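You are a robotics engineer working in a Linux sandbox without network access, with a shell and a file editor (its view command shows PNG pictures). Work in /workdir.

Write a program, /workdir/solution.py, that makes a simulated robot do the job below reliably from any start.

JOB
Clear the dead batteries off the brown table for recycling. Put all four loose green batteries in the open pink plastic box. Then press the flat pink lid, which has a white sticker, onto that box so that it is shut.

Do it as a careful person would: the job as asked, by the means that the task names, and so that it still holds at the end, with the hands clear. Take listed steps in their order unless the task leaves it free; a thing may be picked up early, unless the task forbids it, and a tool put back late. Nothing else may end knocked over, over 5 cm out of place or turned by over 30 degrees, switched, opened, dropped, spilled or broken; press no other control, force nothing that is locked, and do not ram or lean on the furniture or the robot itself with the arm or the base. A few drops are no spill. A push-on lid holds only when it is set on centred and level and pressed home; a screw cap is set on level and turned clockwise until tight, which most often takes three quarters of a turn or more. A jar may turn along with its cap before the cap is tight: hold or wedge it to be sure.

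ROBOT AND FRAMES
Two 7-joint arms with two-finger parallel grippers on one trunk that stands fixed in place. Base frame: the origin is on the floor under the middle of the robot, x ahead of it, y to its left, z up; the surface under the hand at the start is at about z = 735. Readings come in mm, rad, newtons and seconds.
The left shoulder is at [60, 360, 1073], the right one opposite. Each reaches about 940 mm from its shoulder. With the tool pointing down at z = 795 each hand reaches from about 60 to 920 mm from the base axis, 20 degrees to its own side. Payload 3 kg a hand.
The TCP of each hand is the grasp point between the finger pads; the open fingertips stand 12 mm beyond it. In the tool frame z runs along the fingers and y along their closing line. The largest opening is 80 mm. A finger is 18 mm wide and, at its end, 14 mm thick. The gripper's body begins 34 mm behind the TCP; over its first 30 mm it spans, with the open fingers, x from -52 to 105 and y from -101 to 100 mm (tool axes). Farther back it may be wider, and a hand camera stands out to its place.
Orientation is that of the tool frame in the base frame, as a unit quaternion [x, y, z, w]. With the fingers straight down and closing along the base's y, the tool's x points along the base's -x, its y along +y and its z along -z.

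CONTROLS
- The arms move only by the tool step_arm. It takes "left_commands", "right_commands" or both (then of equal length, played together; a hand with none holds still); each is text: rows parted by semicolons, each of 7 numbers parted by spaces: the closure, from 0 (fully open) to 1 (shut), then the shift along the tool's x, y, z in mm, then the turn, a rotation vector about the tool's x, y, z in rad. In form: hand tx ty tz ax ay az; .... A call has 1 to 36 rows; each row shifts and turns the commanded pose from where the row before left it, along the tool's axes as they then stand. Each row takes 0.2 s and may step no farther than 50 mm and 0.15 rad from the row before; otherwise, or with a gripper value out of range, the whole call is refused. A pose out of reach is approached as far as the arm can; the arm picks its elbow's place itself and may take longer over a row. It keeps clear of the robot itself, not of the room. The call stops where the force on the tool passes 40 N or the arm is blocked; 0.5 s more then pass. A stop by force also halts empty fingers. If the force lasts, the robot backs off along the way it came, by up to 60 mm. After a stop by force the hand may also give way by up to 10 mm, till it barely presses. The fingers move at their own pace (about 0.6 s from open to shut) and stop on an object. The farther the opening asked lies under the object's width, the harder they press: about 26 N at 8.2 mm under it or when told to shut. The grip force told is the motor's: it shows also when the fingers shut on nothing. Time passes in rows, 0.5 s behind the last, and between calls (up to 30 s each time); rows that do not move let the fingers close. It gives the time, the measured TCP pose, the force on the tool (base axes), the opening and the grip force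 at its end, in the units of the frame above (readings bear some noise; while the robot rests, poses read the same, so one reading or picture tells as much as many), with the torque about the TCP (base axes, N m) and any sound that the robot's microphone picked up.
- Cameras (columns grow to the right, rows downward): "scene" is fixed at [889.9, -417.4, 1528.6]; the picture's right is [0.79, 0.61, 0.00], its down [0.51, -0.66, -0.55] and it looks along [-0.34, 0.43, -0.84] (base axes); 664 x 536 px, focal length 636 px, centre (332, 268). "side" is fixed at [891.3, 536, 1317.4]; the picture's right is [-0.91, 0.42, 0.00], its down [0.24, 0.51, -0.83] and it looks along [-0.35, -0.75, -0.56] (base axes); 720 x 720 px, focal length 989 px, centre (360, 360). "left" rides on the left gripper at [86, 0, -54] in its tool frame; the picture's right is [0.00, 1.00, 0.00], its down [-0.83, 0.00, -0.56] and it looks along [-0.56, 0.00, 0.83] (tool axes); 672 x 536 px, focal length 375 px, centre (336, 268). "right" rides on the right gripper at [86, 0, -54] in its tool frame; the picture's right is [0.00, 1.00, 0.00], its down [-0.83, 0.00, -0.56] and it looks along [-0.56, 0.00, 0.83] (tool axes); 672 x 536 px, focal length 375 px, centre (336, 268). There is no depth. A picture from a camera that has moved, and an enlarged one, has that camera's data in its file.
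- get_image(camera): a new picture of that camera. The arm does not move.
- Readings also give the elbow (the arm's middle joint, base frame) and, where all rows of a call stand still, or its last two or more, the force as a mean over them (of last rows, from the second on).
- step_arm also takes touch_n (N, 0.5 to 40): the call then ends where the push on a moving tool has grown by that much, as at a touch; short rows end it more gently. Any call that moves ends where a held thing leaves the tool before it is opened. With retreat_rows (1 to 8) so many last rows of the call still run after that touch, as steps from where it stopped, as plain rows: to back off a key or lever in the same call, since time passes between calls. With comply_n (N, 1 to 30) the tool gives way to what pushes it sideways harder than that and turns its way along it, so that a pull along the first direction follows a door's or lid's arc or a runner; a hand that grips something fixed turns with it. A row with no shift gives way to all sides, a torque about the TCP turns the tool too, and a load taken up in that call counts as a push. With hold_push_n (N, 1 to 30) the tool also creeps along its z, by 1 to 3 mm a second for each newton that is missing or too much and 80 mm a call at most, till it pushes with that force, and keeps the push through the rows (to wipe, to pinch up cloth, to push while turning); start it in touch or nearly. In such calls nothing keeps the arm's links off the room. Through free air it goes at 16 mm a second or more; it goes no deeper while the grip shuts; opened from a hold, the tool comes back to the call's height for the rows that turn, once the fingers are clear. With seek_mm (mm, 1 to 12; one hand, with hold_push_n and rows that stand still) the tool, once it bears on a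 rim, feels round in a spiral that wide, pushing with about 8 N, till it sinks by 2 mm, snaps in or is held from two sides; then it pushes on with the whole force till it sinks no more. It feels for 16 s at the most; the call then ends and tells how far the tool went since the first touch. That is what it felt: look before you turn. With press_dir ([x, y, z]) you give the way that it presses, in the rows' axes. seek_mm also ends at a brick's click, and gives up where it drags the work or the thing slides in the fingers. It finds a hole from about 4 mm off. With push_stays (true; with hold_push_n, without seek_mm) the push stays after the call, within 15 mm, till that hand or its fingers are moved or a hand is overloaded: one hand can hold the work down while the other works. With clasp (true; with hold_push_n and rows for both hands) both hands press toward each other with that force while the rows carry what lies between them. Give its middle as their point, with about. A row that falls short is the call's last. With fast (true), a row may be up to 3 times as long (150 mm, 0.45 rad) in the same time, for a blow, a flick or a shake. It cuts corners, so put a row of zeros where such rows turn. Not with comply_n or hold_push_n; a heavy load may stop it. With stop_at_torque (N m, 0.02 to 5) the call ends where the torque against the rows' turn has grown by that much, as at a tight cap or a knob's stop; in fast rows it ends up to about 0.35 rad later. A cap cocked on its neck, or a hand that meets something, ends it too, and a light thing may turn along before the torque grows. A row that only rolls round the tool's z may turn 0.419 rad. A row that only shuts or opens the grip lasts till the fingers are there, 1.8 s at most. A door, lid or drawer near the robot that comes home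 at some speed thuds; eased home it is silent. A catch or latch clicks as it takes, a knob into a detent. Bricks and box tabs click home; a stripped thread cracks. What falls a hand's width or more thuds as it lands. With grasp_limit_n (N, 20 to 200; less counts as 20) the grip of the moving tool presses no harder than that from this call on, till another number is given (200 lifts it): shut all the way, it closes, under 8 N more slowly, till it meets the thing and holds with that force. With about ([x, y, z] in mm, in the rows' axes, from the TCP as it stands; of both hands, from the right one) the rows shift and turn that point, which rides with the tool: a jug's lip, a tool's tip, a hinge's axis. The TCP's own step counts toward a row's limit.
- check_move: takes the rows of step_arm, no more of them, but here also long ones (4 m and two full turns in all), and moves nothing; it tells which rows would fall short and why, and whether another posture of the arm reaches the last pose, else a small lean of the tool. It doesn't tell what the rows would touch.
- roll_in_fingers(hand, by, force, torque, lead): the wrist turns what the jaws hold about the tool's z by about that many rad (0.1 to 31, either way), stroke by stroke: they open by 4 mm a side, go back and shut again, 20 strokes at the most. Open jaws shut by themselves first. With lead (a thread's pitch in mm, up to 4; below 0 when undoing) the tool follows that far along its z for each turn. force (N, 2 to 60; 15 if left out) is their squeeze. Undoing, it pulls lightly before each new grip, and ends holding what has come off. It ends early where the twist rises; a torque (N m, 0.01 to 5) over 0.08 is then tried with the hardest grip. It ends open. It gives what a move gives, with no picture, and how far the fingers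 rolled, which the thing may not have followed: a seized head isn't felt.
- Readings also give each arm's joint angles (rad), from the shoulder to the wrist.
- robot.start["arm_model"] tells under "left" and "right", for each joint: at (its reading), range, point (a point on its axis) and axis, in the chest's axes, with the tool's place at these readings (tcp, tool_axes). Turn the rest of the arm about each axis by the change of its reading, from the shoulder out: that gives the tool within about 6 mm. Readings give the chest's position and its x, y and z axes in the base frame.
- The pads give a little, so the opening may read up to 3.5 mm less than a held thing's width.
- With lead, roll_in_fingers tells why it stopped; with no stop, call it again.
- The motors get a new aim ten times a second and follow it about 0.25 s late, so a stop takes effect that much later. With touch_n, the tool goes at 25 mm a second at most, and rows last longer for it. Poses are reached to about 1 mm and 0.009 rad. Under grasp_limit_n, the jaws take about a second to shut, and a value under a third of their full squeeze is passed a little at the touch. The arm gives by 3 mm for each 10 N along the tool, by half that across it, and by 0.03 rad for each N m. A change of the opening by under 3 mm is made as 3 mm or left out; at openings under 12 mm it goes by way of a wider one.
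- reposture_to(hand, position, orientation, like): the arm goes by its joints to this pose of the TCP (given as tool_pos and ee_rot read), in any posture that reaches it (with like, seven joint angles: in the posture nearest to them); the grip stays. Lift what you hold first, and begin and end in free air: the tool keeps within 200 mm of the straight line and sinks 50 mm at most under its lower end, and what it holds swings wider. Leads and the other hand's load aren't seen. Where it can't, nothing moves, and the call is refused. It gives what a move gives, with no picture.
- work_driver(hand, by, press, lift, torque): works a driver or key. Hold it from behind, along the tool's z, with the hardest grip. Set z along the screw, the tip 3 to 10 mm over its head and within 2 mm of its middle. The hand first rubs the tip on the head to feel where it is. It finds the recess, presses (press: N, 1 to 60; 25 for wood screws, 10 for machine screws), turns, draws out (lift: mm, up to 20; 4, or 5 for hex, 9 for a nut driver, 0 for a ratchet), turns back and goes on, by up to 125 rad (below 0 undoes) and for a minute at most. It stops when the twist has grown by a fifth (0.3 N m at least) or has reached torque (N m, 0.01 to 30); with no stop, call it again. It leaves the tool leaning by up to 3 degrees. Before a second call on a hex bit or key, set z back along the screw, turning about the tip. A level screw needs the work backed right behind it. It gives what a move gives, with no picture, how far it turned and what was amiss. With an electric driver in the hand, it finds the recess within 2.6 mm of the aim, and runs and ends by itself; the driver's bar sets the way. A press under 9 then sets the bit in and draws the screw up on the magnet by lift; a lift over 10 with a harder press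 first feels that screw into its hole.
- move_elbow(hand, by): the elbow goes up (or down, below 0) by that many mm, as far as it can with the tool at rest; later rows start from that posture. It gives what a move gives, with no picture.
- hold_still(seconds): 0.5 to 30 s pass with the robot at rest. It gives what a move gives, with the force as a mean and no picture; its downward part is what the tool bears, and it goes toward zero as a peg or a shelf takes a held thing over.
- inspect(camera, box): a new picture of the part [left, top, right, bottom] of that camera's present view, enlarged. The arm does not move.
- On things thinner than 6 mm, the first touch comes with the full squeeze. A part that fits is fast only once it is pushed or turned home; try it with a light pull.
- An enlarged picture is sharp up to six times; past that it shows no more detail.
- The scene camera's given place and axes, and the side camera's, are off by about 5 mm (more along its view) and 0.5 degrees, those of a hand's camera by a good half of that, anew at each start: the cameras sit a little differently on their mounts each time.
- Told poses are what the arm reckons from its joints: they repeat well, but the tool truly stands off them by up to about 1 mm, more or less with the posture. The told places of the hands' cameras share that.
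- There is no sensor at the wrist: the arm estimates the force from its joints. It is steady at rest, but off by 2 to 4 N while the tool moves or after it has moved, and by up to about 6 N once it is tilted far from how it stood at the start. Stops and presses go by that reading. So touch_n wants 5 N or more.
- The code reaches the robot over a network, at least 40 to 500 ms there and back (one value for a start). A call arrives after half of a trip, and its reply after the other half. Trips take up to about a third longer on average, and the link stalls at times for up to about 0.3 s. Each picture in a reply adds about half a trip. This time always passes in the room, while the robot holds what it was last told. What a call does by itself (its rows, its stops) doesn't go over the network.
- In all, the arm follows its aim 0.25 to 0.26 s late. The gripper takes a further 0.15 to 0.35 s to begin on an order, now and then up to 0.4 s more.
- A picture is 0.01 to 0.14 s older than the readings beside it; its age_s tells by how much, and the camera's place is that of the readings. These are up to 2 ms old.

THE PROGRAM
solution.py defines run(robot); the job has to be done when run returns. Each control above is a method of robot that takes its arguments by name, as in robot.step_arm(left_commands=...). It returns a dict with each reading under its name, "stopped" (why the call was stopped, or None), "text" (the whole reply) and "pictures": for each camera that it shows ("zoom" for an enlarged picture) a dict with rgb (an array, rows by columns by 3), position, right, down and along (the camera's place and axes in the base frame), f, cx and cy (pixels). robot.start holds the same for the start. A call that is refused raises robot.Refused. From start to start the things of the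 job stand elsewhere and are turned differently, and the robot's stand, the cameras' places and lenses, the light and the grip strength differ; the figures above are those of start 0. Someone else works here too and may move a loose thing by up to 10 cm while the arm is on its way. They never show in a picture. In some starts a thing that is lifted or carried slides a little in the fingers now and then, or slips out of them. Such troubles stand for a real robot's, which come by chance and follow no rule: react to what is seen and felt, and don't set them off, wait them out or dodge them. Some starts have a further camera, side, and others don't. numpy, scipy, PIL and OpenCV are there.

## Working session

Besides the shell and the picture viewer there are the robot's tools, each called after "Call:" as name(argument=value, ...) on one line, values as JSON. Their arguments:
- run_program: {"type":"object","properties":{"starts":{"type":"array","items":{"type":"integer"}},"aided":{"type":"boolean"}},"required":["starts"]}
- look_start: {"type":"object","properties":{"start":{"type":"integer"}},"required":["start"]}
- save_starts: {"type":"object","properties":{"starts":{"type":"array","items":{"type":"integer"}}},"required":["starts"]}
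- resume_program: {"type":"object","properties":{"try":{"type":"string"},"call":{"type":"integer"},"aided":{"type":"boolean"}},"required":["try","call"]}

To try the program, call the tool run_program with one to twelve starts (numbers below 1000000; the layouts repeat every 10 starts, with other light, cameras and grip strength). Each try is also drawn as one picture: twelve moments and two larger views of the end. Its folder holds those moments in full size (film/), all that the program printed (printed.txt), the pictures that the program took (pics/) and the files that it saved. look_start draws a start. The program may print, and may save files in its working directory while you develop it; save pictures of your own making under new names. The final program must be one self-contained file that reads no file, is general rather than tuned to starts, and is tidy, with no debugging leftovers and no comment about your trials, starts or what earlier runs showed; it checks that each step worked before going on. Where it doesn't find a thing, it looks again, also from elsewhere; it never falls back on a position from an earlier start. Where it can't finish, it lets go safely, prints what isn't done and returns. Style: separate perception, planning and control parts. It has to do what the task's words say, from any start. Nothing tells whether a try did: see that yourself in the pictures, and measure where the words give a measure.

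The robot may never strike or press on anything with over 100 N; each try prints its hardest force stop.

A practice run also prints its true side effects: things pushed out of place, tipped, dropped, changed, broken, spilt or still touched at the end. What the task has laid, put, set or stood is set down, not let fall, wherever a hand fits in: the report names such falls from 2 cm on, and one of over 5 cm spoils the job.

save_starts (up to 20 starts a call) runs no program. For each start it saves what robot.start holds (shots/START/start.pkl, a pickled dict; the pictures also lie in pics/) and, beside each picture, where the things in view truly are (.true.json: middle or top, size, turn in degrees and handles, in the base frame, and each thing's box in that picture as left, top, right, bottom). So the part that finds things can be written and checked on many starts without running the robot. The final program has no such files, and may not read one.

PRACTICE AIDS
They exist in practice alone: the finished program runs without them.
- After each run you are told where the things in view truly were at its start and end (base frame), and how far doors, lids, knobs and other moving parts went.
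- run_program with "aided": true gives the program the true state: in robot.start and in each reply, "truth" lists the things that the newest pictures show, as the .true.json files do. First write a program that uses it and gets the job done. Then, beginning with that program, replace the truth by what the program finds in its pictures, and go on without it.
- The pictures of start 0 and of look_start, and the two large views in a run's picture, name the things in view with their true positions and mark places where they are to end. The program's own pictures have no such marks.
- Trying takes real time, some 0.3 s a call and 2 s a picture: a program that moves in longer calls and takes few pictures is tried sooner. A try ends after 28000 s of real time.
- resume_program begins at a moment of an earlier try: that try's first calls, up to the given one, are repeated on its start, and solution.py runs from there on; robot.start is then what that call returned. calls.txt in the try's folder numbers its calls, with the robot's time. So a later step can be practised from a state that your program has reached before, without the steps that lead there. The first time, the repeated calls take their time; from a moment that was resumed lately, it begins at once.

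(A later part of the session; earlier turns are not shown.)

Call:
run_program(starts=[23,24,28], aided=true)

```text
start 23: the program ran to its end; ended at 190 s after 107 calls; force stops 0; side effects: none; picture: runs/012_start23/film.png
truly, at the start (base frame, mm): battery middle [596.0, -209.0, 742.0], turned -70.0 degrees; plastic box middle [828.0, 118.0, 751.0], turned 87.0 degrees; battery middle [591.0, 76.0, 742.0], turned -20.0 degrees; battery middle [733.0, -198.0, 742.0], turned -45.0 degrees; battery middle [545.0, -20.0, 742.0], turned -90.0 degrees; cross screwdriver middle [750.0, 260.0, 750.0], turned -20.0 degrees; box lid middle [728.0, 100.0, 737.0], turned -90.0 degrees
truly, at the end (base frame, mm): battery middle [830.0, 95.0, 746.0], turned 88.0 degrees; plastic box middle [829.0, 114.0, 751.0], turned 87.0 degrees; battery middle [829.0, 66.0, 746.0], turned 87.0 degrees; battery middle [832.0, 138.0, 746.0], turned -93.0 degrees; battery middle [830.0, 80.0, 746.0], turned -93.0 degrees; cross screwdriver middle [750.0, 260.0, 750.0], turned -20.0 degrees
1] yaw -89.8 lean [ 0.1 -4.8] gap 79.8 F [-0.1 -0.6 -0.7]   
       miss [-0.3 -0.7 -0.3]
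 92 166.4s left  n16 [726.9  98.7 747.7] yaw -89.8 lean [ 0.  -4.9] gap 79.8 F [ 0.9 -2.1 -0.1] {'touch_n': 6.0} stopped in row 15 (left hand): TOUCH 
 93 167.5s left  n1  [727.1  99.1 748.8] yaw -89.8 lean [ 0.1 -4.8] gap 79.8 F [ 0.8 -1.6 -0.6]   
       miss [ 0.4 -0.2  0.3]
 94 168.8s left  n1  [726.3  98.6 748.6] yaw -89.8 lean [-0.2 -4.9] gap 72.9 F [ 0.6 -1.2 -0.7]   
       miss [-0.4 -0.7  0.1]
 95 170.3s left  n4  [726.4  98.9 792.7] yaw -89.8 lean [-0.2 -4.9] gap 72.9 F [ 1.3 -0.9 -1.9]   
       miss [-0.3 -0.4  0.3]
 96 LOOK left
       find_hold base [ 1.1  1.9 15.3] room [728.3  98.7 777.3] ypr [-89.7  -0.   -0.8] (728.3,98.7,-89.7d q0.00) err[-1.3 0.3 0.3d][([726.0, 100.0, 780.0], 1)]
       seating_pose (array([825. , 113.4, 782.3]), -92.9, array([ 1.5, -5.3]))
 97 172.3s left  n4  [825.  112.6 794.9] yaw -93.1 lean [ 1.6 -5.5] gap 72.9 F [ 0.2  0.1 -1.3]   
       miss [ 0.  -0.8 -0.5]
 98 LOOK left
       find_hold base [ 1.   1.9 15.4] room [827.3 112.  779.5] ypr [-92.8  -0.5   1.3] (827.3,112.0,-92.8d q0.00) err[-1.9 -0.6 0.2d][([826.0, 114.0, 783.0], 1)]
       box_under_lid (827.4,112.9,87.2d q0.81) err[-0.1 -0.6 0.2d]
       seating_pose (array([825. , 113.5, 782.4]), -92.9, array([ 1.5, -5.3]))
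 99 173.9s left  n2  [825.  113.8 789.3] yaw -92.9 lean [ 1.6 -5.5] gap 72.9 F [ 0.6 -0.6  0.1]   
       miss [-0.   0.3 -0.1]
100 176.6s left  n10 [825.2 113.5 782. ] yaw -92.9 lean [ 1.4 -5.5] gap 72.9 F [ 1.2 -0.8  1.9] {'touch_n': 6.0} stopped in row 10 (left hand): TOUCH 
101 179.5s left  n11 [826.4 112.9 779.4] yaw -92.8 lean [ 1.6 -5.6] gap 73.2 F [-2.2 -0.1 15.3] {'touch_n': 18.0}  ['heard: snap']
102 180.4s left  n1  [826.7 112.8 779.4] yaw -92.8 lean [ 1.7 -5.6] gap 73.2 F [-0.9 -0.4 15.1]   
       miss [ 1.7 -0.7 10. ]
103 182.6s left  n1  [826.7 113.1 779.5] yaw -92.9 lean [ 1.4 -5.6] gap 80.1 F [ 1.4 -0.3  0.4]   
       miss [ 1.7 -0.4 10.1]
104 183.9s left  n3  [825.3 113.1 802. ] yaw -92.9 lean [ 1.4 -5.6] gap 80.1 F [ 0.9 -0.4 -0.8]   
       miss [ 0.3 -0.4 -0.4]
105 185.3s left  n3  [827.6 112.4 842.4] yaw -92.9 lean [ 1.6 -0.7] gap 80.1 F [ 2.1 -1.5 -1.1]   
       miss [ 0.3 -0.6  0. ]
106 LOOK left
       batteries_in_box  TRUE [-17.8  -3.5] z746 [-46.9  -4. ] z746 [25.2 -3.4] z746 [-32.8  -4.3] z746
107 189.9s left  n17 [400.3 399.9 999.8] yaw 0.1 lean [0.2 0. ] gap 80.1 F [ 0.5 -1.9 -0.1]   
       miss [ 0.3 -0.1 -0.2]
Done.

start 24: the program ran to its end; ended at 137 s after 93 calls; force stops 0; side effects: none; picture: runs/012_start24/film.png
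truly, at the start (base frame, mm): battery middle [596.0, -159.0, 742.0], turned -70.0 degrees; plastic box middle [608.0, -73.0, 751.0], turned -23.0 degrees; battery middle [591.0, 126.0, 742.0], turned -20.0 degrees; battery middle [733.0, -148.0, 742.0], turned -45.0 degrees; battery middle [545.0, 30.0, 742.0], turned -90.0 degrees; cross screwdriver middle [750.0, 310.0, 750.0], turned -20.0 degrees; box lid middle [728.0, 150.0, 737.0], turned -90.0 degrees
truly, at the end (base frame, mm): battery middle [644.0, -88.0, 746.0], turned -23.0 degrees; plastic box middle [609.0, -73.0, 751.0], turned -22.0 degrees; battery middle [584.0, -63.0, 746.0], turned -23.0 degrees; battery middle [614.0, -75.0, 746.0], turned -22.0 degrees; battery middle [627.0, -81.0, 746.0], turned -22.0 degrees; cross screwdriver middle [750.0, 310.0, 750.0], turned -20.0 degrees
-0.2  0. ] gap 80.0 F [-1.5 -0.6 -0.9]   
       miss [-0.2 -0.7 -1. ]
 78 115.4s left  n16 [728.7 149.  747. ] yaw -90.2 lean [-0.2  0. ] gap 80.0 F [-0.9 -0.1 -0.4] {'touch_n': 6.0} stopped in row 14 (left hand): TOUCH 
 79 116.2s left  n1  [728.2 149.5 748.1] yaw -90.2 lean [-0.2  0. ] gap 80.0 F [-1.1 -0.1 -0.9]   
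       miss [ 0.4 -0.3  0.3]
 80 117.9s left  n1  [728.1 149.3 748. ] yaw -90.2 lean [-0.2  0. ] gap 72.9 F [-1.   0.  -0.9]   
       miss [ 0.3 -0.5  0.2]
 81 119.2s left  n4  [727.8 149.1 792.6] yaw -90.2 lean [-0.1  0.1] gap 72.9 F [-1.8 -0.2 -2.2]   
       miss [ 0.  -0.7  0.2]
 82 LOOK left
       find_hold base [-0.1  2.  15. ] room [729.8 149.  777.6] ypr [-90.   -0.1  -0.9] (729.8,149.0,-90.0d q0.00) err[-1.0 -0.2 -0.0d][([728.0, 150.0, 781.0], 1)]
       seating_pose (array([609.1, -74.8, 781.9]), -23.0, array([0.2, 0.7]))
 83 122.1s left  n11 [608.7 -75.5 795.7] yaw -23.3 lean [0.3 0.9] gap 72.9 F [-0.9  0.2 -2.5]   
       miss [-0.4 -0.7  0.3]
 84 LOOK left
       find_hold base [-0.4  2.1 15. ] room [609.9 -73.5 780.7] ypr [-23.3   0.2  -0. ] (609.9,-73.5,-23.3d q0.00) err[-0.8 1.0 -0.3d][([608.0, -76.0, 784.0], 0)]
       box_under_lid (610.3,-72.3,157.1d q0.84) err[-0.0 0.8 0.1d]
       seating_pose (array([608.8, -74.7, 782. ]), -23.0, array([0.4, 0.9]))
 85 123.2s left  n2  [608.8 -74.3 788.8] yaw -23.0 lean [0.3 0.9] gap 72.9 F [-1.2  0.7 -0.4]   
       miss [ 0.   0.4 -0.2]
 86 125.8s left  n10 [609.5 -75.2 781. ] yaw -22.8 lean [0.3 0.8] gap 72.9 F [-1.6  0.1 -0.1] {'touch_n': 6.0} stopped in row 10 (left hand): TOUCH 
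 87 128.7s left  n11 [609.9 -75.  779.6] yaw -23.0 lean [0.4 0.7] gap 72.9 F [-2.5 -1.1 -1. ] {'touch_n': 18.0} stopped in row 11 (left hand): TOUCH ['heard: snap']
 88 129.4s left  n1  [609.2 -75.  779.6] yaw -22.8 lean [0.4 0.7] gap 72.9 F [-2.  -0.2 -1.4]   
       miss [ 0.4 -0.3  0. ]
 89 130.4s left  n1  [609.  -74.9 779.2] yaw -22.8 lean [0.4 0.7] gap 80.0 F [-1.8 -1.  -2.2]   
       miss [ 0.2 -0.2 -0.4]
 90 131.5s left  n3  [609.  -74.9 801.9] yaw -22.8 lean [0.4 0.7] gap 80.0 F [-0.8  0.7 -1.9]   
       miss [ 0.2 -0.2 -0.5]
 91 132.7s left  n3  [610.2 -72.6 841.9] yaw -22.8 lean [-0.1  0.2] gap 80.0 F [-0.2  0.4 -0.8]   
       miss [ 0.2  0.1 -0.5]
 92 LOOK left
       batteries_in_box  TRUE [-37.2   0.8] z746 [27.8  1.2] z746 [-4.5  0.5] z746 [-18.9   1. ] z746
 93 136.8s left  n17 [399.3 399.7 998.8] yaw 0.2 lean [0.2 0.1] gap 80.0 F [-1.5 -0.9 -2. ]   
       miss [-0.7 -0.3 -1.2]
Done.

start 28: the program ran to its end; ended at 198 s after 111 calls; force stops 0; side effects: none; picture: runs/012_start28/film.png
truly, at the start (base frame, mm): battery middle [546.0, -159.0, 742.0], turned -70.0 degrees; plastic box middle [780.0, -6.0, 751.0], turned 65.0 degrees; battery middle [541.0, 126.0, 742.0], turned -20.0 degrees; battery middle [683.0, -148.0, 742.0], turned -45.0 degrees; battery middle [495.0, 30.0, 742.0], turned -90.0 degrees; cross screwdriver middle [700.0, 310.0, 750.0], turned -20.0 degrees; box lid middle [678.0, 150.0, 737.0], turned -90.0 degrees; eraser middle [928.0, 110.0, 745.0], turned -84.0 degrees; box lid middle [926.0, 76.0, 763.0], turned -88.0 degrees
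truly, at the end (base frame, mm): battery middle [814.0, 131.0, 746.0], turned 64.0 degrees; plastic box middle [798.0, 97.0, 751.0], turned 64.0 degrees; battery middle [799.0, 102.0, 746.0], turned -115.0 degrees; battery middle [820.0, 143.0, 746.0], turned 64.0 degrees; battery middle [808.0, 118.0, 746.0], turned -116.0 degrees; cross screwdriver middle [700.0, 310.0, 750.0], turned -20.0 degrees
n2  [678.  150.2 788.1] yaw -90.2 lean [0.  0.2] gap 80.0 F [ 0.5  0.3 -0.2]   
       miss [0.1 0.5 0.7]
 96 174.7s left  n16 [678.4 149.9 747.3] yaw -90.2 lean [0.  0.2] gap 80.0 F [0.9 0.9 0. ] {'touch_n': 6.0} stopped in row 15 (left hand): TOUCH 
 97 175.9s left  n1  [678.  149.7 748.3] yaw -90.2 lean [0.  0.2] gap 80.0 F [ 1.5  1.3 -0.1]   
       miss [0.1 0.  0.2]
 98 177.6s left  n1  [677.9 149.7 748.1] yaw -90.2 lean [0.  0.2] gap 73.0 F [ 1.4  1.1 -0.2]   
       miss [0. 0. 0.]
 99 179.1s left  n4  [677.4 150.2 792.8] yaw -90.2 lean [0.  0.2] gap 73.0 F [ 1.5 -0.1  0.2]   
       miss [-0.5  0.5  0.4]
100 LOOK left
       find_hold base [-0.9  2.  14.7] room [679.4 149.3 778.1] ypr [-89.9  -0.1  -0.9] (679.4,149.3,-89.9d q0.00) err[-0.7 -0.6 0.1d][([678.0, 150.0, 781.0], 1)]
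       seating_pose (array([793. ,  98.5, 781.7]), -116.3, array([ 1. , -0.1]))
101 181.1s left  n5  [793.3  99.2 795.4] yaw -116.5 lean [ 1.1 -0.3] gap 73.0 F [ 1.4 -0.6  1.2]   
       miss [0.3 0.7 0. ]
102 LOOK left
       find_hold base [-1.   2.  14.8] room [794.9  97.4 780.7] ypr [-116.2   -0.1    0.1] (794.9,97.4,-116.2d q0.00) err[-0.6 0.4 -0.2d][([793.0, 99.0, 783.0], 0)]
       box_under_lid (794.6,96.1,63.9d q0.79) err[0.3 0.5 -0.1d]
       seating_pose (array([793. ,  98.6, 781.8]), -116.3, array([ 0.9, -0.1]))
103 182.6s left  n2  [793.3  98.9 788.4] yaw -116.4 lean [ 1.1 -0.3] gap 73.0 F [ 1.1 -0.9  0. ]   
       miss [ 0.3  0.3 -0.4]
104 185.2s left  n10 [793.5  98.6 781.1] yaw -116.4 lean [ 0.9 -0.4] gap 73.0 F [ 0.2 -1.2  1.1] {'touch_n': 6.0} stopped in row 9 (left hand): TOUCH 
105 188.2s left  n11 [795.   97.9 779.2] yaw -116.2 lean [ 1.2 -0.5] gap 73.0 F [-3.6  0.8 17.3] {'touch_n': 18.0}  ['heard: snap']
106 189.1s left  n1  [795.4  97.8 779.1] yaw -116.4 lean [ 1.2 -0.5] gap 73.0 F [-2.1  0.  16.7]   
       miss [ 2.4 -0.8 10.6]
107 190.6s left  n1  [795.4  98.2 779. ] yaw -116.2 lean [ 1.1 -0.1] gap 80.0 F [ 1.1 -0.8 -0.2]   
       miss [ 2.4 -0.4 10.5]
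108 191.9s left  n3  [793.6  98.  802.3] yaw -116.2 lean [ 0.7 -0.2] gap 80.0 F [ 0.1  0.1 -1.2]   
       miss [ 0.6 -0.6 -0.1]
109 193.2s left  n3  [794.9  96.6 842.4] yaw -115.9 lean [ 0.1 -0.1] gap 80.0 F [ 2.4 -0.8 -1. ]   
       miss [ 0.3 -0.2  0. ]
110 LOOK left
       batteries_in_box  TRUE [39.3 -2.3] z746 [ 6.6 -1.6] z746 [52.7 -2.4] z746 [25.  -2.7] z746
111 197.6s left  n17 [ 400.6  400.3 1001.1] yaw 0.2 lean [ 0.2 -0.2] gap 80.0 F [ 0.4 -0.8  0.2]   
       miss [0.6 0.3 1.1]
Done.
```

```bash
cd /workdir; ls; ls work work/src runs | head -120; cat runs/012_start28/printed.txt
```

```text
pics
runs
shots
solution.py
start0
work
runs:
002_start0
003_start0
004_start5
005_start5
006_start5
007_start5
008_start13
008_start2
008_start4
008_start6
008_start7
008_start9
009_start20
009_start22
010_start20
010_start22
011_start21
011_start23
011_start24
011_start25
011_start26
011_start27
011_start28
011_start29
012_start23
012_start24
012_start28

work:
ba.py
ba_tool.txt
build.sh
cams_cam.pkl
cams_tool.pkl
data.py
debug.py
geo.py
lib0.py
lib1.py
load.py
m1.png
m2.png
mont.py
pad.py
scene_a.png
scene_b.png
src
src_v1
t2.py
t3.py
t4.py
t5.py
t6.py
test1.py
vis.py

work/src:
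p0.py
p1.py
p2.py
p3.py
  1   2.1s left  n7  [ 520.2  170.3 1049.8] yaw -0.0 lean [0. 0.] gap 80.0 F [ 1.4 -0.5 -0.6]   
       miss [ 0.2  0.3 -0.2]
  2 LOOK left
       calibrate_mount [-0.17, 0.22, 0.72, 0.13, -0.0, 0.02]
       find_lid (678.6,150.6,90.1d q1.00) err[1.4 0.6 0.1d]
       find_box (776.2,-3.9,65.6d q1.00) err[3.8 2.1 0.6d]
       loose_batteries (495.2,29.8,179.5d q0.94) err[-0.2 -0.2 -0.5d] (542.2,128.3,70.3d q0.92) err[-1.2 2.3 0.3d] (683.8,-146.2,47.1d q0.93) err[-0.8 1.8 2.1d]
  3   4.7s right n4  [ 519.9 -170.2 1050.5] yaw -0.1 lean [ 0.1 -0. ] gap 80.0 F [ 1.  -1.3 -1. ]   
       miss [-0.1 -0.2  0.5]
  4 LOOK right
       calibrate_mount [0.9, -0.37, -0.17, 0.98, 0.05, 0.04]
       find_lid (674.7,147.3,89.8d q1.00) err[5.3 -2.7 -0.2d]
       loose_batteries (492.8,31.8,-180.0d q0.95) err[2.2 1.8 0.0d] (544.2,-158.0,-159.7d q0.91) err[1.8 1.0 0.3d] (537.9,127.8,69.8d q0.93) err[3.1 1.8 -0.2d] (678.4,-147.9,-135.8d q0.87) err[4.6 0.1 -0.8d]
       plan_drag [-18.   21.4]
  5   8.2s right n9  [ 400.7 -399.7 1000. ] yaw -0.1 lean [0. 0.] gap 80.0 F [ 1.3 -0.3 -1.6]   
       miss [0.7 0.3 0. ]
  6  11.5s left  n13 [770.5  10.9 791.5] yaw -24.4 lean [ 0.5 -0.2] gap 0.0 F [0.7 1.1 0.6]   
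       miss [-0.2 -0.1 -0.9]
  7  15.9s left  n19 [771.2  11.5 747.4] yaw -24.4 lean [ 0.6 -0.3] gap 0.0 F [ 0.  -0.2  0.1] {'touch_n': 6.0} stopped in row 18 (left hand): TOUCH 
  8  17.8s left  n6  [755.1  29.2 747.4] yaw -24.4 lean [ 1.  -0.4] gap 0.0 F [ 4.2 -4.5  8.1] {'hold_push_n': 7.0}  
  9  19.3s left  n4  [753.2  32.8 786.7] yaw -24.4 lean [ 1.  -0.4] gap 0.0 F [-0.1 -0.1  0.1]   
       miss [ 0.5  0.4 -5.7]
 10  20.4s left  n2  [753.2  32.4 792.3] yaw -24.4 lean [ 1.  -0.4] gap 0.0 F [0.9 0.3 0. ]   
       miss [ 0.  -0.4 -0.1]
 11  23.4s left  n12 [ 521.1  169.3 1051.5] yaw 0.1 lean [-0.2  0.2] gap 80.0 F [ 0.5 -0.3  0.4]   
       miss [ 1.1 -0.7  1.5]
 12 LOOK left
       find_lid (678.8,150.5,90.0d q1.00) err[1.2 0.5 0.0d]
       find_box (794.4,103.7,64.0d q1.00) err[1.6 1.7 -0.0d]
       loose_batteries (495.6,29.7,179.5d q0.89) err[-0.6 -0.3 -0.5d] (542.2,127.4,69.6d q0.93) err[-1.2 1.4 -0.4d] (683.0,-147.5,47.0d q0.90) err[-0.0 0.5 2.0d]
 13  27.1s right n9  [ 521.1 -170.  1049.8] yaw -0.1 lean [-0.1 -0.1] gap 80.0 F [ 1.3 -1.  -1.7]   
       miss [ 1.1  0.  -0.2]
 14 LOOK right
       find_lid (675.4,147.8,89.9d q1.00) err[4.6 -2.2 -0.1d]
       loose_batteries (492.5,30.7,-179.5d q0.95) err[2.5 0.7 0.5d] (543.9,-158.0,-159.9d q0.92) err[2.1 1.0 0.1d] (538.0,127.5,70.0d q0.92) err[3.0 1.5 -0.0d] (678.5,-147.6,-135.2d q0.88) err[4.5 0.4 -0.2d]
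 15  30.5s right n9  [ 400.3 -400.5  999. ] yaw -0.1 lean [0. 0.] gap 80.0 F [ 2.4 -0.8 -1.4]   
       miss [ 0.3 -0.5 -1. ]
 16  33.4s left  n11 [542.  126.5 803. ] yaw 69.5 lean [-0.2  0.3] gap 31.9 F [ 1.3 -0.5  0.3]   
       miss [-0.2 -0.9  0.6]
 17 LOOK left
       loose_batteries (541.0,127.0,69.8d q0.94) err[-0.9 0.4 -0.2d]
       grip_battery xy [541. 127.] open 32 width 14 room 9.0 slide 0
 18  34.8s left  n2  [541.2 126.6 788.1] yaw 69.8 lean [-0.1 -0.1] gap 31.9 F [ 1.1 -0.6  0.9]   
       miss [ 0.2 -0.4  0.7]
 19  38.8s left  n18 [540.9 126.4 747.3] yaw 69.8 lean [-0.1 -0.1] gap 32.1 F [ 0.9 -0.8  0.6] {'touch_n': 6.0} stopped in row 16 (left hand): TOUCH 
 20  39.7s left  n1  [541.1 126.7 748.2] yaw 69.8 lean [-0.1 -0.1] gap 31.9 F [ 1.1 -0.6  0.1]   
       miss [ 0.1 -0.3  0.1]
 21  41.0s left  n1  [541.  126.7 748.1] yaw 69.8 lean [-0.1 -0.1] gap 13.1 F [ 1.1 -0.6  0.3]   
       miss [ 0.  -0.3  0. ]
 22  42.5s left  n4  [540.9 126.9 792.3] yaw 69.8 lean [-0.3 -0. ] gap 13.1 F [ 0.4 -0.5 -1.1]   
       miss [-0.1 -0.1 -0.1]
       plan_slot [-26. -26.]
 23  46.0s left  n14 [782.7  80.  791.5] yaw -26.1 lean [-0.2 -0.1] gap 13.1 F [ 0.3  1.1 -0.6]   
       miss [-0.3 -0.4 -0.9]
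 24 LOOK left
       INHAND [-0.3  0.1  5.5] tilt 90
       find_box (796.6,102.2,64.1d q1.00) err[-0.4 0.5 0.1d]
 25  47.4s left  n2  [784.7  78.5 792.1] yaw -26.1 lean [-0.1 -0.1] gap 13.1 F [-0.1  0.4 -0.4]   
       miss [-0.5 -0.4 -0.3]
 26  51.5s left  n18 [786.2  78.4 752.2] yaw -26.0 lean [ 0.1 -0. ] gap 13.1 F [ 0.3 -0.3  0.8] {'touch_n': 6.0} stopped in row 17 (left hand): TOUCH 
 27  52.3s left  n1  [785.4  78.7 754.1] yaw -26.0 lean [ 0.2 -0.1] gap 13.1 F [0.7 0.1 0.4]   
       miss [ 0.2 -0.2 -0.1]
 28  53.6s left  n1  [785.4  78.6 754.2] yaw -26.0 lean [ 0.2 -0.1] gap 18.1 F [0.6 0.1 0.6]   
       miss [ 0.2 -0.3  0. ]
 29  55.1s left  n4  [785.4  78.8 802.1] yaw -26.0 lean [ 0.2 -0.1] gap 18.1 F [ 0.9 -0.8 -0.1]   
       miss [ 0.2 -0.1 -0.3]
 30  56.4s left  n3  [796.7 102.3 842.3] yaw -26.0 lean [ 0.2 -0.2] gap 18.1 F [-0.3 -0.5  0.2]   
       miss [ 0.1  0.1 -0.1]
 31 LOOK left
       find_box (797.3,102.2,64.0d q1.00) err[-0.2 0.3 -0.0d]
       batteries_in_box [-26.1  -0.4]/-1d/q0.93 TRUE [-26.7  -0.4] z746
 32  59.6s left  n10 [492.2  29.9 803. ] yaw 0.6 lean [-0.1 -0. ] gap 32.1 F [ 1.   0.4 -0.3]   
       miss [-0.3 -0.8  0.6]
 33 LOOK left
       loose_batteries (495.9,30.2,179.9d q0.94) err[-0.9 0.2 -0.1d]
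       grip_battery xy [495.9  30.2] open 32 width 14 room 9.0 slide 0
 34  61.1s left  n2  [496.4  29.3 787.7] yaw -0.0 lean [-0.2  0. ] gap 32.1 F [0.6 0.7 1.1]   
       miss [ 0.5 -0.9  0.3]
 35  65.2s left  n18 [495.8  29.4 747.2] yaw -0.0 lean [-0.2  0. ] gap 32.1 F [ 0.  -0.3  0.6] {'touch_n': 6.0} stopped in row 17 (left hand): TOUCH 
 36  66.1s left  n1  [495.8  28.9 748.2] yaw -0.0 lean [-0.2  0. ] gap 32.1 F [-0.1 -0.4 -0.4]   
       miss [-0.1 -1.3  0.2]
 37  67.4s left  n1  [495.7  28.9 748.1] yaw -0.0 lean [-0.2  0. ] gap 13.1 F [-0.1 -0.3 -0.5]   
       miss [-0.2 -1.3  0.1]
 38  68.9s left  n4  [496.   29.2 792.4] yaw -0.0 lean [-0.2  0. ] gap 13.1 F [ 1.1 -0.4 -1.2]   
       miss [ 0.1 -1.   0. ]
       plan_slot [  9.  -19.7]
 39  71.8s left  n11 [801.  110.1 792.6] yaw -26.1 lean [0.1 0.1] gap 13.1 F [ 0.2  0.8 -0.5]   
       miss [-0.3 -0.1  0.2]
 40 LOOK left
       INHAND [-0.  -0.1  5.6] tilt 90
       find_box (797.3,102.3,64.0d q1.00) err[-0.1 0.4 0.0d]
 41  73.3s left  n2  [801.  109.8 793.1] yaw -26.1 lean [0.1 0.1] gap 13.1 F [ 0.2  0.6 -0.5]   
       miss [-0.2 -0.6  0.7]
 42  77.5s left  n19 [801.7 110.  751.9] yaw -26.1 lean [0.1 0.1] gap 13.1 F [-0.2 -0.4  0.7] {'touch_n': 6.0} stopped in row 18 (left hand): TOUCH 
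 43  78.4s left  n1  [801.8 110.3 753.6] yaw -26.1 lean [0.1 0.1] gap 13.1 F [ 0.7 -0.2  0. ]   
       miss [ 0.6 -0.1 -0.3]
 44  80.7s left  n8  [788.9  84.1 753.4] yaw -26.1 lean [0.1 0.1] gap 13.1 F [ 1.1  0.2 -0.2] {'touch_n': 12.0}  
 45  82.0s left  n1  [788.9  84.  753.4] yaw -26.1 lean [0.1 0.1] gap 18.2 F [1.3 0.2 0.1]   
       miss [ 0.2 -0.6 -0.5]
 46  83.5s left  n4  [788.8  83.9 801.8] yaw -26.1 lean [0.1 0.1] gap 18.2 F [ 0.5  0.  -0.1]   
       miss [ 0.1 -0.7 -0.6]
 47  84.7s left  n3  [797.6 102.4 841.9] yaw -25.8 lean [0. 0.] gap 18.2 F [-0.1  1.2  0.2]   
       miss [ 0.3  0.1 -0.5]
 48 LOOK left
       find_box (796.5,99.5,63.6d q1.00) err[-0.2 0.7 -0.4d]
       batteries_in_box [-51.8  -0.2]/-3d/q0.89 [-15.2   0.2]/-0d/q0.93 TRUE [-50.8  -0.1] z746 [-16.3   0.2] z746
 49  88.5s left  n12 [ 543.8 -158.7  802.8] yaw 20.3 lean [0.1 0. ] gap 32.1 F [ 0.8 -0.1  0.2]   
       miss [-0.1 -0.7  0.4]
 50 LOOK left
       loose_batteries (546.9,-158.4,-159.9d q0.95) err[-1.1 0.3 0.1d]
       grip_battery xy [ 546.9 -158.4] open 32 width 14 room 9.0 slide 0
 51  89.9s left  n2  [ 547.4 -159.3  788.4] yaw 20.3 lean [0.1 0. ] gap 32.1 F [1.2 0.6 0.1]   
       miss [ 0.5 -0.9  1. ]
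 52  94.0s left  n18 [ 547.3 -159.2  747.3] yaw 20.3 lean [0.1 0. ] gap 32.1 F [ 0.8  0.3 -0.5] {'touch_n': 6.0} stopped in row 17 (left hand): TOUCH 
 53  94.8s left  n1  [ 547.6 -159.1  748.3] yaw 20.3 lean [0.1 0. ] gap 32.1 F [ 0.7  0.3 -0.5]   
       miss [ 0.7 -0.7  0.2]
 54  96.1s left  n1  [ 547.5 -159.1  748.1] yaw 20.3 lean [0.1 0. ] gap 13.1 F [ 0.7  0.3 -0.5]   
       miss [ 0.6 -0.7  0. ]
 55  97.6s left  n4  [ 547.7 -159.1  792.3] yaw 20.3 lean [0.1 0. ] gap 13.1 F [ 0.3 -0.5 -0.2]   
       miss [ 0.8 -0.7 -0.1]
       plan_slot [20.  -5.7]
 56 101.5s left  n12 [806.3 115.7 791.5] yaw -26.2 lean [ 0.1 -0.2] gap 13.1 F [0.8 0.1 0.2]   
       miss [ 1.  -1.7 -0.9]
 57 LOOK left
       INHAND [0.4 0.1 5.5] tilt 90
       find_box (796.3,99.2,63.6d q1.00) err[-0.2 0.4 -0.4d]
 58 103.7s left  n2  [805.3 116.7 791.7] yaw -26.2 lean [ 0.1 -0.2] gap 13.1 F [ 1.3 -0.3  0.7]   
       miss [ 0.1 -0.4 -0.7]
 59 108.0s left  n18 [806.6 116.1 751.7] yaw -26.6 lean [0.1 0.1] gap 13.1 F [ 1.  -0.8  0.2] {'touch_n': 6.0} stopped in row 18 (left hand): TOUCH 
 60 108.9s left  n1  [805.6 116.1 753.7] yaw -26.6 lean [0.1 0.1] gap 13.1 F [ 1.2 -0.7 -1.2]   
       miss [ 0.4 -1.   0. ]
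 61 111.0s left  n7  [793.6  93.2 753.8] yaw -26.6 lean [0.1 0.1] gap 13.1 F [ 0.4 -1.   0.5] {'touch_n': 12.0}  
 62 112.6s left  n1  [793.6  93.2 753.7] yaw -26.6 lean [0.1 0.1] gap 18.2 F [ 0.5 -1.1  0.5]   
       miss [-0.2 -0.9  0. ]
 63 114.1s left  n4  [794.   93.3 802.3] yaw -26.6 lean [0.1 0.1] gap 18.2 F [ 0.4 -0.7 -0.8]   
       miss [ 0.2 -0.8 -0.1]
 64 115.5s left  n3  [796.4  98.8 842.1] yaw -26.6 lean [ 0.1 -0. ] gap 18.2 F [-0.3 -0.6  0.1]   
       miss [ 0.1 -0.4 -0.3]
 65 LOOK left
       find_box (794.5,96.2,63.9d q1.00) err[-0.4 0.4 -0.1d]
       batteries_in_box [-50.6  -1.4]/-0d/q0.86 [-35.5  -0.1]/-1d/q0.88 [-1.  -0.1]/-1d/q0.92 TRUE [-1.3 -0.1] z746 [-51.4  -0.1] z746 [-37.1   0.2] z746
 66 119.3s left  n12 [ 683.1 -147.7  801.8] yaw 47.0 lean [ 3.2 -2.8] gap 32.1 F [0.1 0.7 0.4]   
       miss [ 0.1 -0.2 -0.6]
 67 LOOK left
       loose_batteries (682.8,-147.4,-135.1d q0.92) err[-0.3 0.6 -0.1d]
       grip_battery xy [ 682.8 -147.4] open 32 width 14 room 9.0 slide 0
 68 120.8s left  n2  [ 682.4 -147.6  787.4] yaw 45.1 lean [ 3.  -2.5] gap 32.1 F [ 1.   0.2 -0.9]   
       miss [-0.4 -0.2  0. ]
 69 124.5s left  n17 [ 683.3 -147.8  749.1] yaw 45.1 lean [ 3.  -2.5] gap 32.1 F [0.7 0.3 1.9] {'touch_n': 6.0} stopped in row 15 (left hand): TOUCH 
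 70 125.4s left  n1  [ 683.4 -147.7  750.3] yaw 45.1 lean [ 3.1 -2.6] gap 32.1 F [1.  0.4 1.3]   
       miss [ 0.6 -0.3  0.4]
 71 126.6s left  n1  [ 683.4 -147.6  750.1] yaw 44.6 lean [ 3.  -2.5] gap 12.9 F [0.5 0.5 1.4]   
       miss [ 0.6 -0.2  0.2]
 72 128.1s left  n4  [ 683.5 -146.8  792.1] yaw 44.6 lean [ 3.1 -2.5] gap 12.9 F [ 0.7 -0.3  0.1]   
       miss [ 0.7  0.6 -0.3]
       plan_slot [26. 26.]
 73 131.3s left  n12 [805.8 119.3 792.3] yaw -26.0 lean [ 0.1 -0.1] gap 12.9 F [ 1.3 -0.1  1. ]   
       miss [-0.2 -0.2 -0.1]
 74 LOOK left
       INHAND [1.  0.3 8.3] tilt 90
       find_box (794.7,95.9,64.0d q1.00) err[-0.7 0.2 -0.0d]
 75 132.8s left  n2  [805.9 119.6 792.1] yaw -26.2 lean [ 0.1 -0. ] gap 12.9 F [0.9 0.1 0.9]   
       miss [-0.2  0.4 -0.3]
 76 136.7s left  n18 [807.3 118.8 754.3] yaw -26.2 lean [ 0.2 -0.1] gap 12.9 F [1.  0.5 0.3] {'touch_n': 6.0} stopped in row 16 (left hand): TOUCH 
 77 137.6s left  n1  [806.6 118.8 756.4] yaw -26.2 lean [ 0.1 -0.1] gap 12.9 F [ 0.6  1.3 -0.1]   
       miss [ 0.5 -0.4  0.1]
 78 139.1s left  n1  [806.5 118.7 756.1] yaw -26.2 lean [ 0.1 -0. ] gap 18.8 F [0.7 1.2 0.1]   
       miss [ 0.4 -0.5 -0.2]
 79 140.7s left  n4  [806.  118.8 802.3] yaw -26.2 lean [ 0.1 -0.1] gap 18.8 F [ 0.2  0.2 -1. ]   
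       miss [-0.1 -0.4 -0.1]
 80 141.9s left  n3  [794.8  95.9 842.5] yaw -26.2 lean [ 0.1 -0. ] gap 18.8 F [ 0.  -1.2 -0.8]   
       miss [0.1 0.  0.1]
 81 LOOK left
       find_box (794.8,95.9,63.9d q1.00) err[-0.8 0.3 -0.1d]
       batteries_in_box [-50.7  -1.2]/-0d/q0.85 [-35.1   0.5]/-1d/q0.90 [-12.5   0. ]/-1d/q0.92 [26.1 -0.3]/0d/q0.93 TRUE [-12.3   0.4] z746 [-51.2   0.3] z746 [25.7  0.1] z746 [-36.9   0.6] z746
       choose_closer ('left', 0.0, np.True_)
 82 146.2s left  n14 [795.2  95.6 792.7] yaw 63.9 lean [-0.3 -0. ] gap 18.8 F [0.6 0.  0.8]   
       miss [ 0.4 -0.3  0.3]
 83 LOOK left
       find_box None
Looking again, because the box is not where it was.
 84 149.7s left  n12 [ 519.9  168.6 1050. ] yaw 0.2 lean [-0.1 -0.1] gap 80.0 F [ 0.7 -1.5 -0.1]   
       miss [-0.1 -1.4  0. ]
 85 LOOK left
       find_lid (678.6,150.2,90.1d q1.00) err[1.4 0.2 0.1d]
       find_box (793.3,97.3,64.2d q1.00) err[0.6 1.3 0.2d]
       loose_batteries 
 86 153.2s right n9  [ 520.4 -170.2 1049.2] yaw -0.1 lean [-0.1 -0.1] gap 80.0 F [ 0.7 -2.7 -0.9]   
       miss [ 0.4 -0.2 -0.8]
 87 LOOK right
       find_lid (674.8,147.5,89.8d q1.00) err[5.2 -2.5 -0.2d]
       loose_batteries 
 88 156.5s right n9  [ 399.8 -399.5  999.8] yaw -0.1 lean [0. 0.] gap 80.0 F [ 2.2 -0.9 -2.4]   
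       miss [-0.2  0.5 -0.2]
 89 159.8s left  n12 [793.5  97.  841.8] yaw -25.9 lean [0.2 0.3] gap 80.0 F [ 1.7 -0.1 -0.4]   
       miss [ 0.2 -0.3 -0.6]
 90 LOOK left
       find_box (794.9,95.9,63.9d q1.00) err[-0.9 0.3 -0.1d]
       batteries_in_box [-50.7  -1. ]/-1d/q0.86 [-35.2   0.5]/-1d/q0.89 [-12.5  -0.1]/-1d/q0.92 [25.9 -0.2]/0d/q0.93 TRUE [-12.4   0.5] z746 [-51.3   0.4] z746 [25.7  0.2] z746 [-36.9   0.7] z746
       choose_closer ('left', 0.0, np.True_)
 91 164.0s left  n14 [795.   96.  793.1] yaw 64.1 lean [-0.2 -0.1] gap 80.0 F [ 0.8 -0.3  0.1]   
       miss [0.1 0.1 0.7]
 92 LOOK left
       find_box (794.6,96.8,63.9d q1.00) err[-1.0 -0.2 -0.1d]
 93 169.5s left  n22 [678.6 150.6 804.1] yaw -89.8 lean [0.1 0.1] gap 80.0 F [ 0.4 -1.9  0.1]   
       miss [-0.   0.4  1.7]
 94 LOOK left
       find_lid (679.9,149.7,90.0d q0.91) err[-0.3 -0.2 0.0d]
       grip_lid xy [677.9 149.7] open 80 width 74 room 2.9 slide 0
       choose_closer ('left', 0.0, np.True_)
 95 171.1s left  n2  [678.  150.2 788.1] yaw -90.2 lean [0.  0.2] gap 80.0 F [ 0.5  0.3 -0.2]   
       miss [0.1 0.5 0.7]
 96 174.7s left  n16 [678.4 149.9 747.3] yaw -90.2 lean [0.  0.2] gap 80.0 F [0.9 0.9 0. ] {'touch_n': 6.0} stopped in row 15 (left hand): TOUCH 
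 97 175.9s left  n1  [678.  149.7 748.3] yaw -90.2 lean [0.  0.2] gap 80.0 F [ 1.5  1.3 -0.1]   
       miss [0.1 0.  0.2]
 98 177.6s left  n1  [677.9 149.7 748.1] yaw -90.2 lean [0.  0.2] gap 73.0 F [ 1.4  1.1 -0.2]   
       miss [0. 0. 0.]
 99 179.1s left  n4  [677.4 150.2 792.8] yaw -90.2 lean [0.  0.2] gap 73.0 F [ 1.5 -0.1  0.2]   
       miss [-0.5  0.5  0.4]
100 LOOK left
       find_hold base [-0.9  2.  14.7] room [679.4 149.3 778.1] ypr [-89.9  -0.1  -0.9] (679.4,149.3,-89.9d q0.00) err[-0.7 -0.6 0.1d][([678.0, 150.0, 781.0], 1)]
       seating_pose (array([793. ,  98.5, 781.7]), -116.3, array([ 1. , -0.1]))
101 181.1s left  n5  [793.3  99.2 795.4] yaw -116.5 lean [ 1.1 -0.3] gap 73.0 F [ 1.4 -0.6  1.2]   
       miss [0.3 0.7 0. ]
102 LOOK left
       find_hold base [-1.   2.  14.8] room [794.9  97.4 780.7] ypr [-116.2   -0.1    0.1] (794.9,97.4,-116.2d q0.00) err[-0.6 0.4 -0.2d][([793.0, 99.0, 783.0], 0)]
       box_under_lid (794.6,96.1,63.9d q0.79) err[0.3 0.5 -0.1d]
       seating_pose (array([793. ,  98.6, 781.8]), -116.3, array([ 0.9, -0.1]))
103 182.6s left  n2  [793.3  98.9 788.4] yaw -116.4 lean [ 1.1 -0.3] gap 73.0 F [ 1.1 -0.9  0. ]   
       miss [ 0.3  0.3 -0.4]
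104 185.2s left  n10 [793.5  98.6 781.1] yaw -116.4 lean [ 0.9 -0.4] gap 73.0 F [ 0.2 -1.2  1.1] {'touch_n': 6.0} stopped in row 9 (left hand): TOUCH 
105 188.2s left  n11 [795.   97.9 779.2] yaw -116.2 lean [ 1.2 -0.5] gap 73.0 F [-3.6  0.8 17.3] {'touch_n': 18.0}  ['heard: snap']
106 189.1s left  n1  [795.4  97.8 779.1] yaw -116.4 lean [ 1.2 -0.5] gap 73.0 F [-2.1  0.  16.7]   
       miss [ 2.4 -0.8 10.6]
107 190.6s left  n1  [795.4  98.2 779. ] yaw -116.2 lean [ 1.1 -0.1] gap 80.0 F [ 1.1 -0.8 -0.2]   
       miss [ 2.4 -0.4 10.5]
108 191.9s left  n3  [793.6  98.  802.3] yaw -116.2 lean [ 0.7 -0.2] gap 80.0 F [ 0.1  0.1 -1.2]   
       miss [ 0.6 -0.6 -0.1]
109 193.2s left  n3  [794.9  96.6 842.4] yaw -115.9 lean [ 0.1 -0.1] gap 80.0 F [ 2.4 -0.8 -1. ]   
       miss [ 0.3 -0.2  0. ]
110 LOOK left
       batteries_in_box  TRUE [39.3 -2.3] z746 [ 6.6 -1.6] z746 [52.7 -2.4] z746 [25.  -2.7] z746
111 197.6s left  n17 [ 400.6  400.3 1001.1] yaw 0.2 lean [ 0.2 -0.2] gap 80.0 F [ 0.4 -0.8  0.2]   
       miss [0.6 0.3 1.1]
Done.
```

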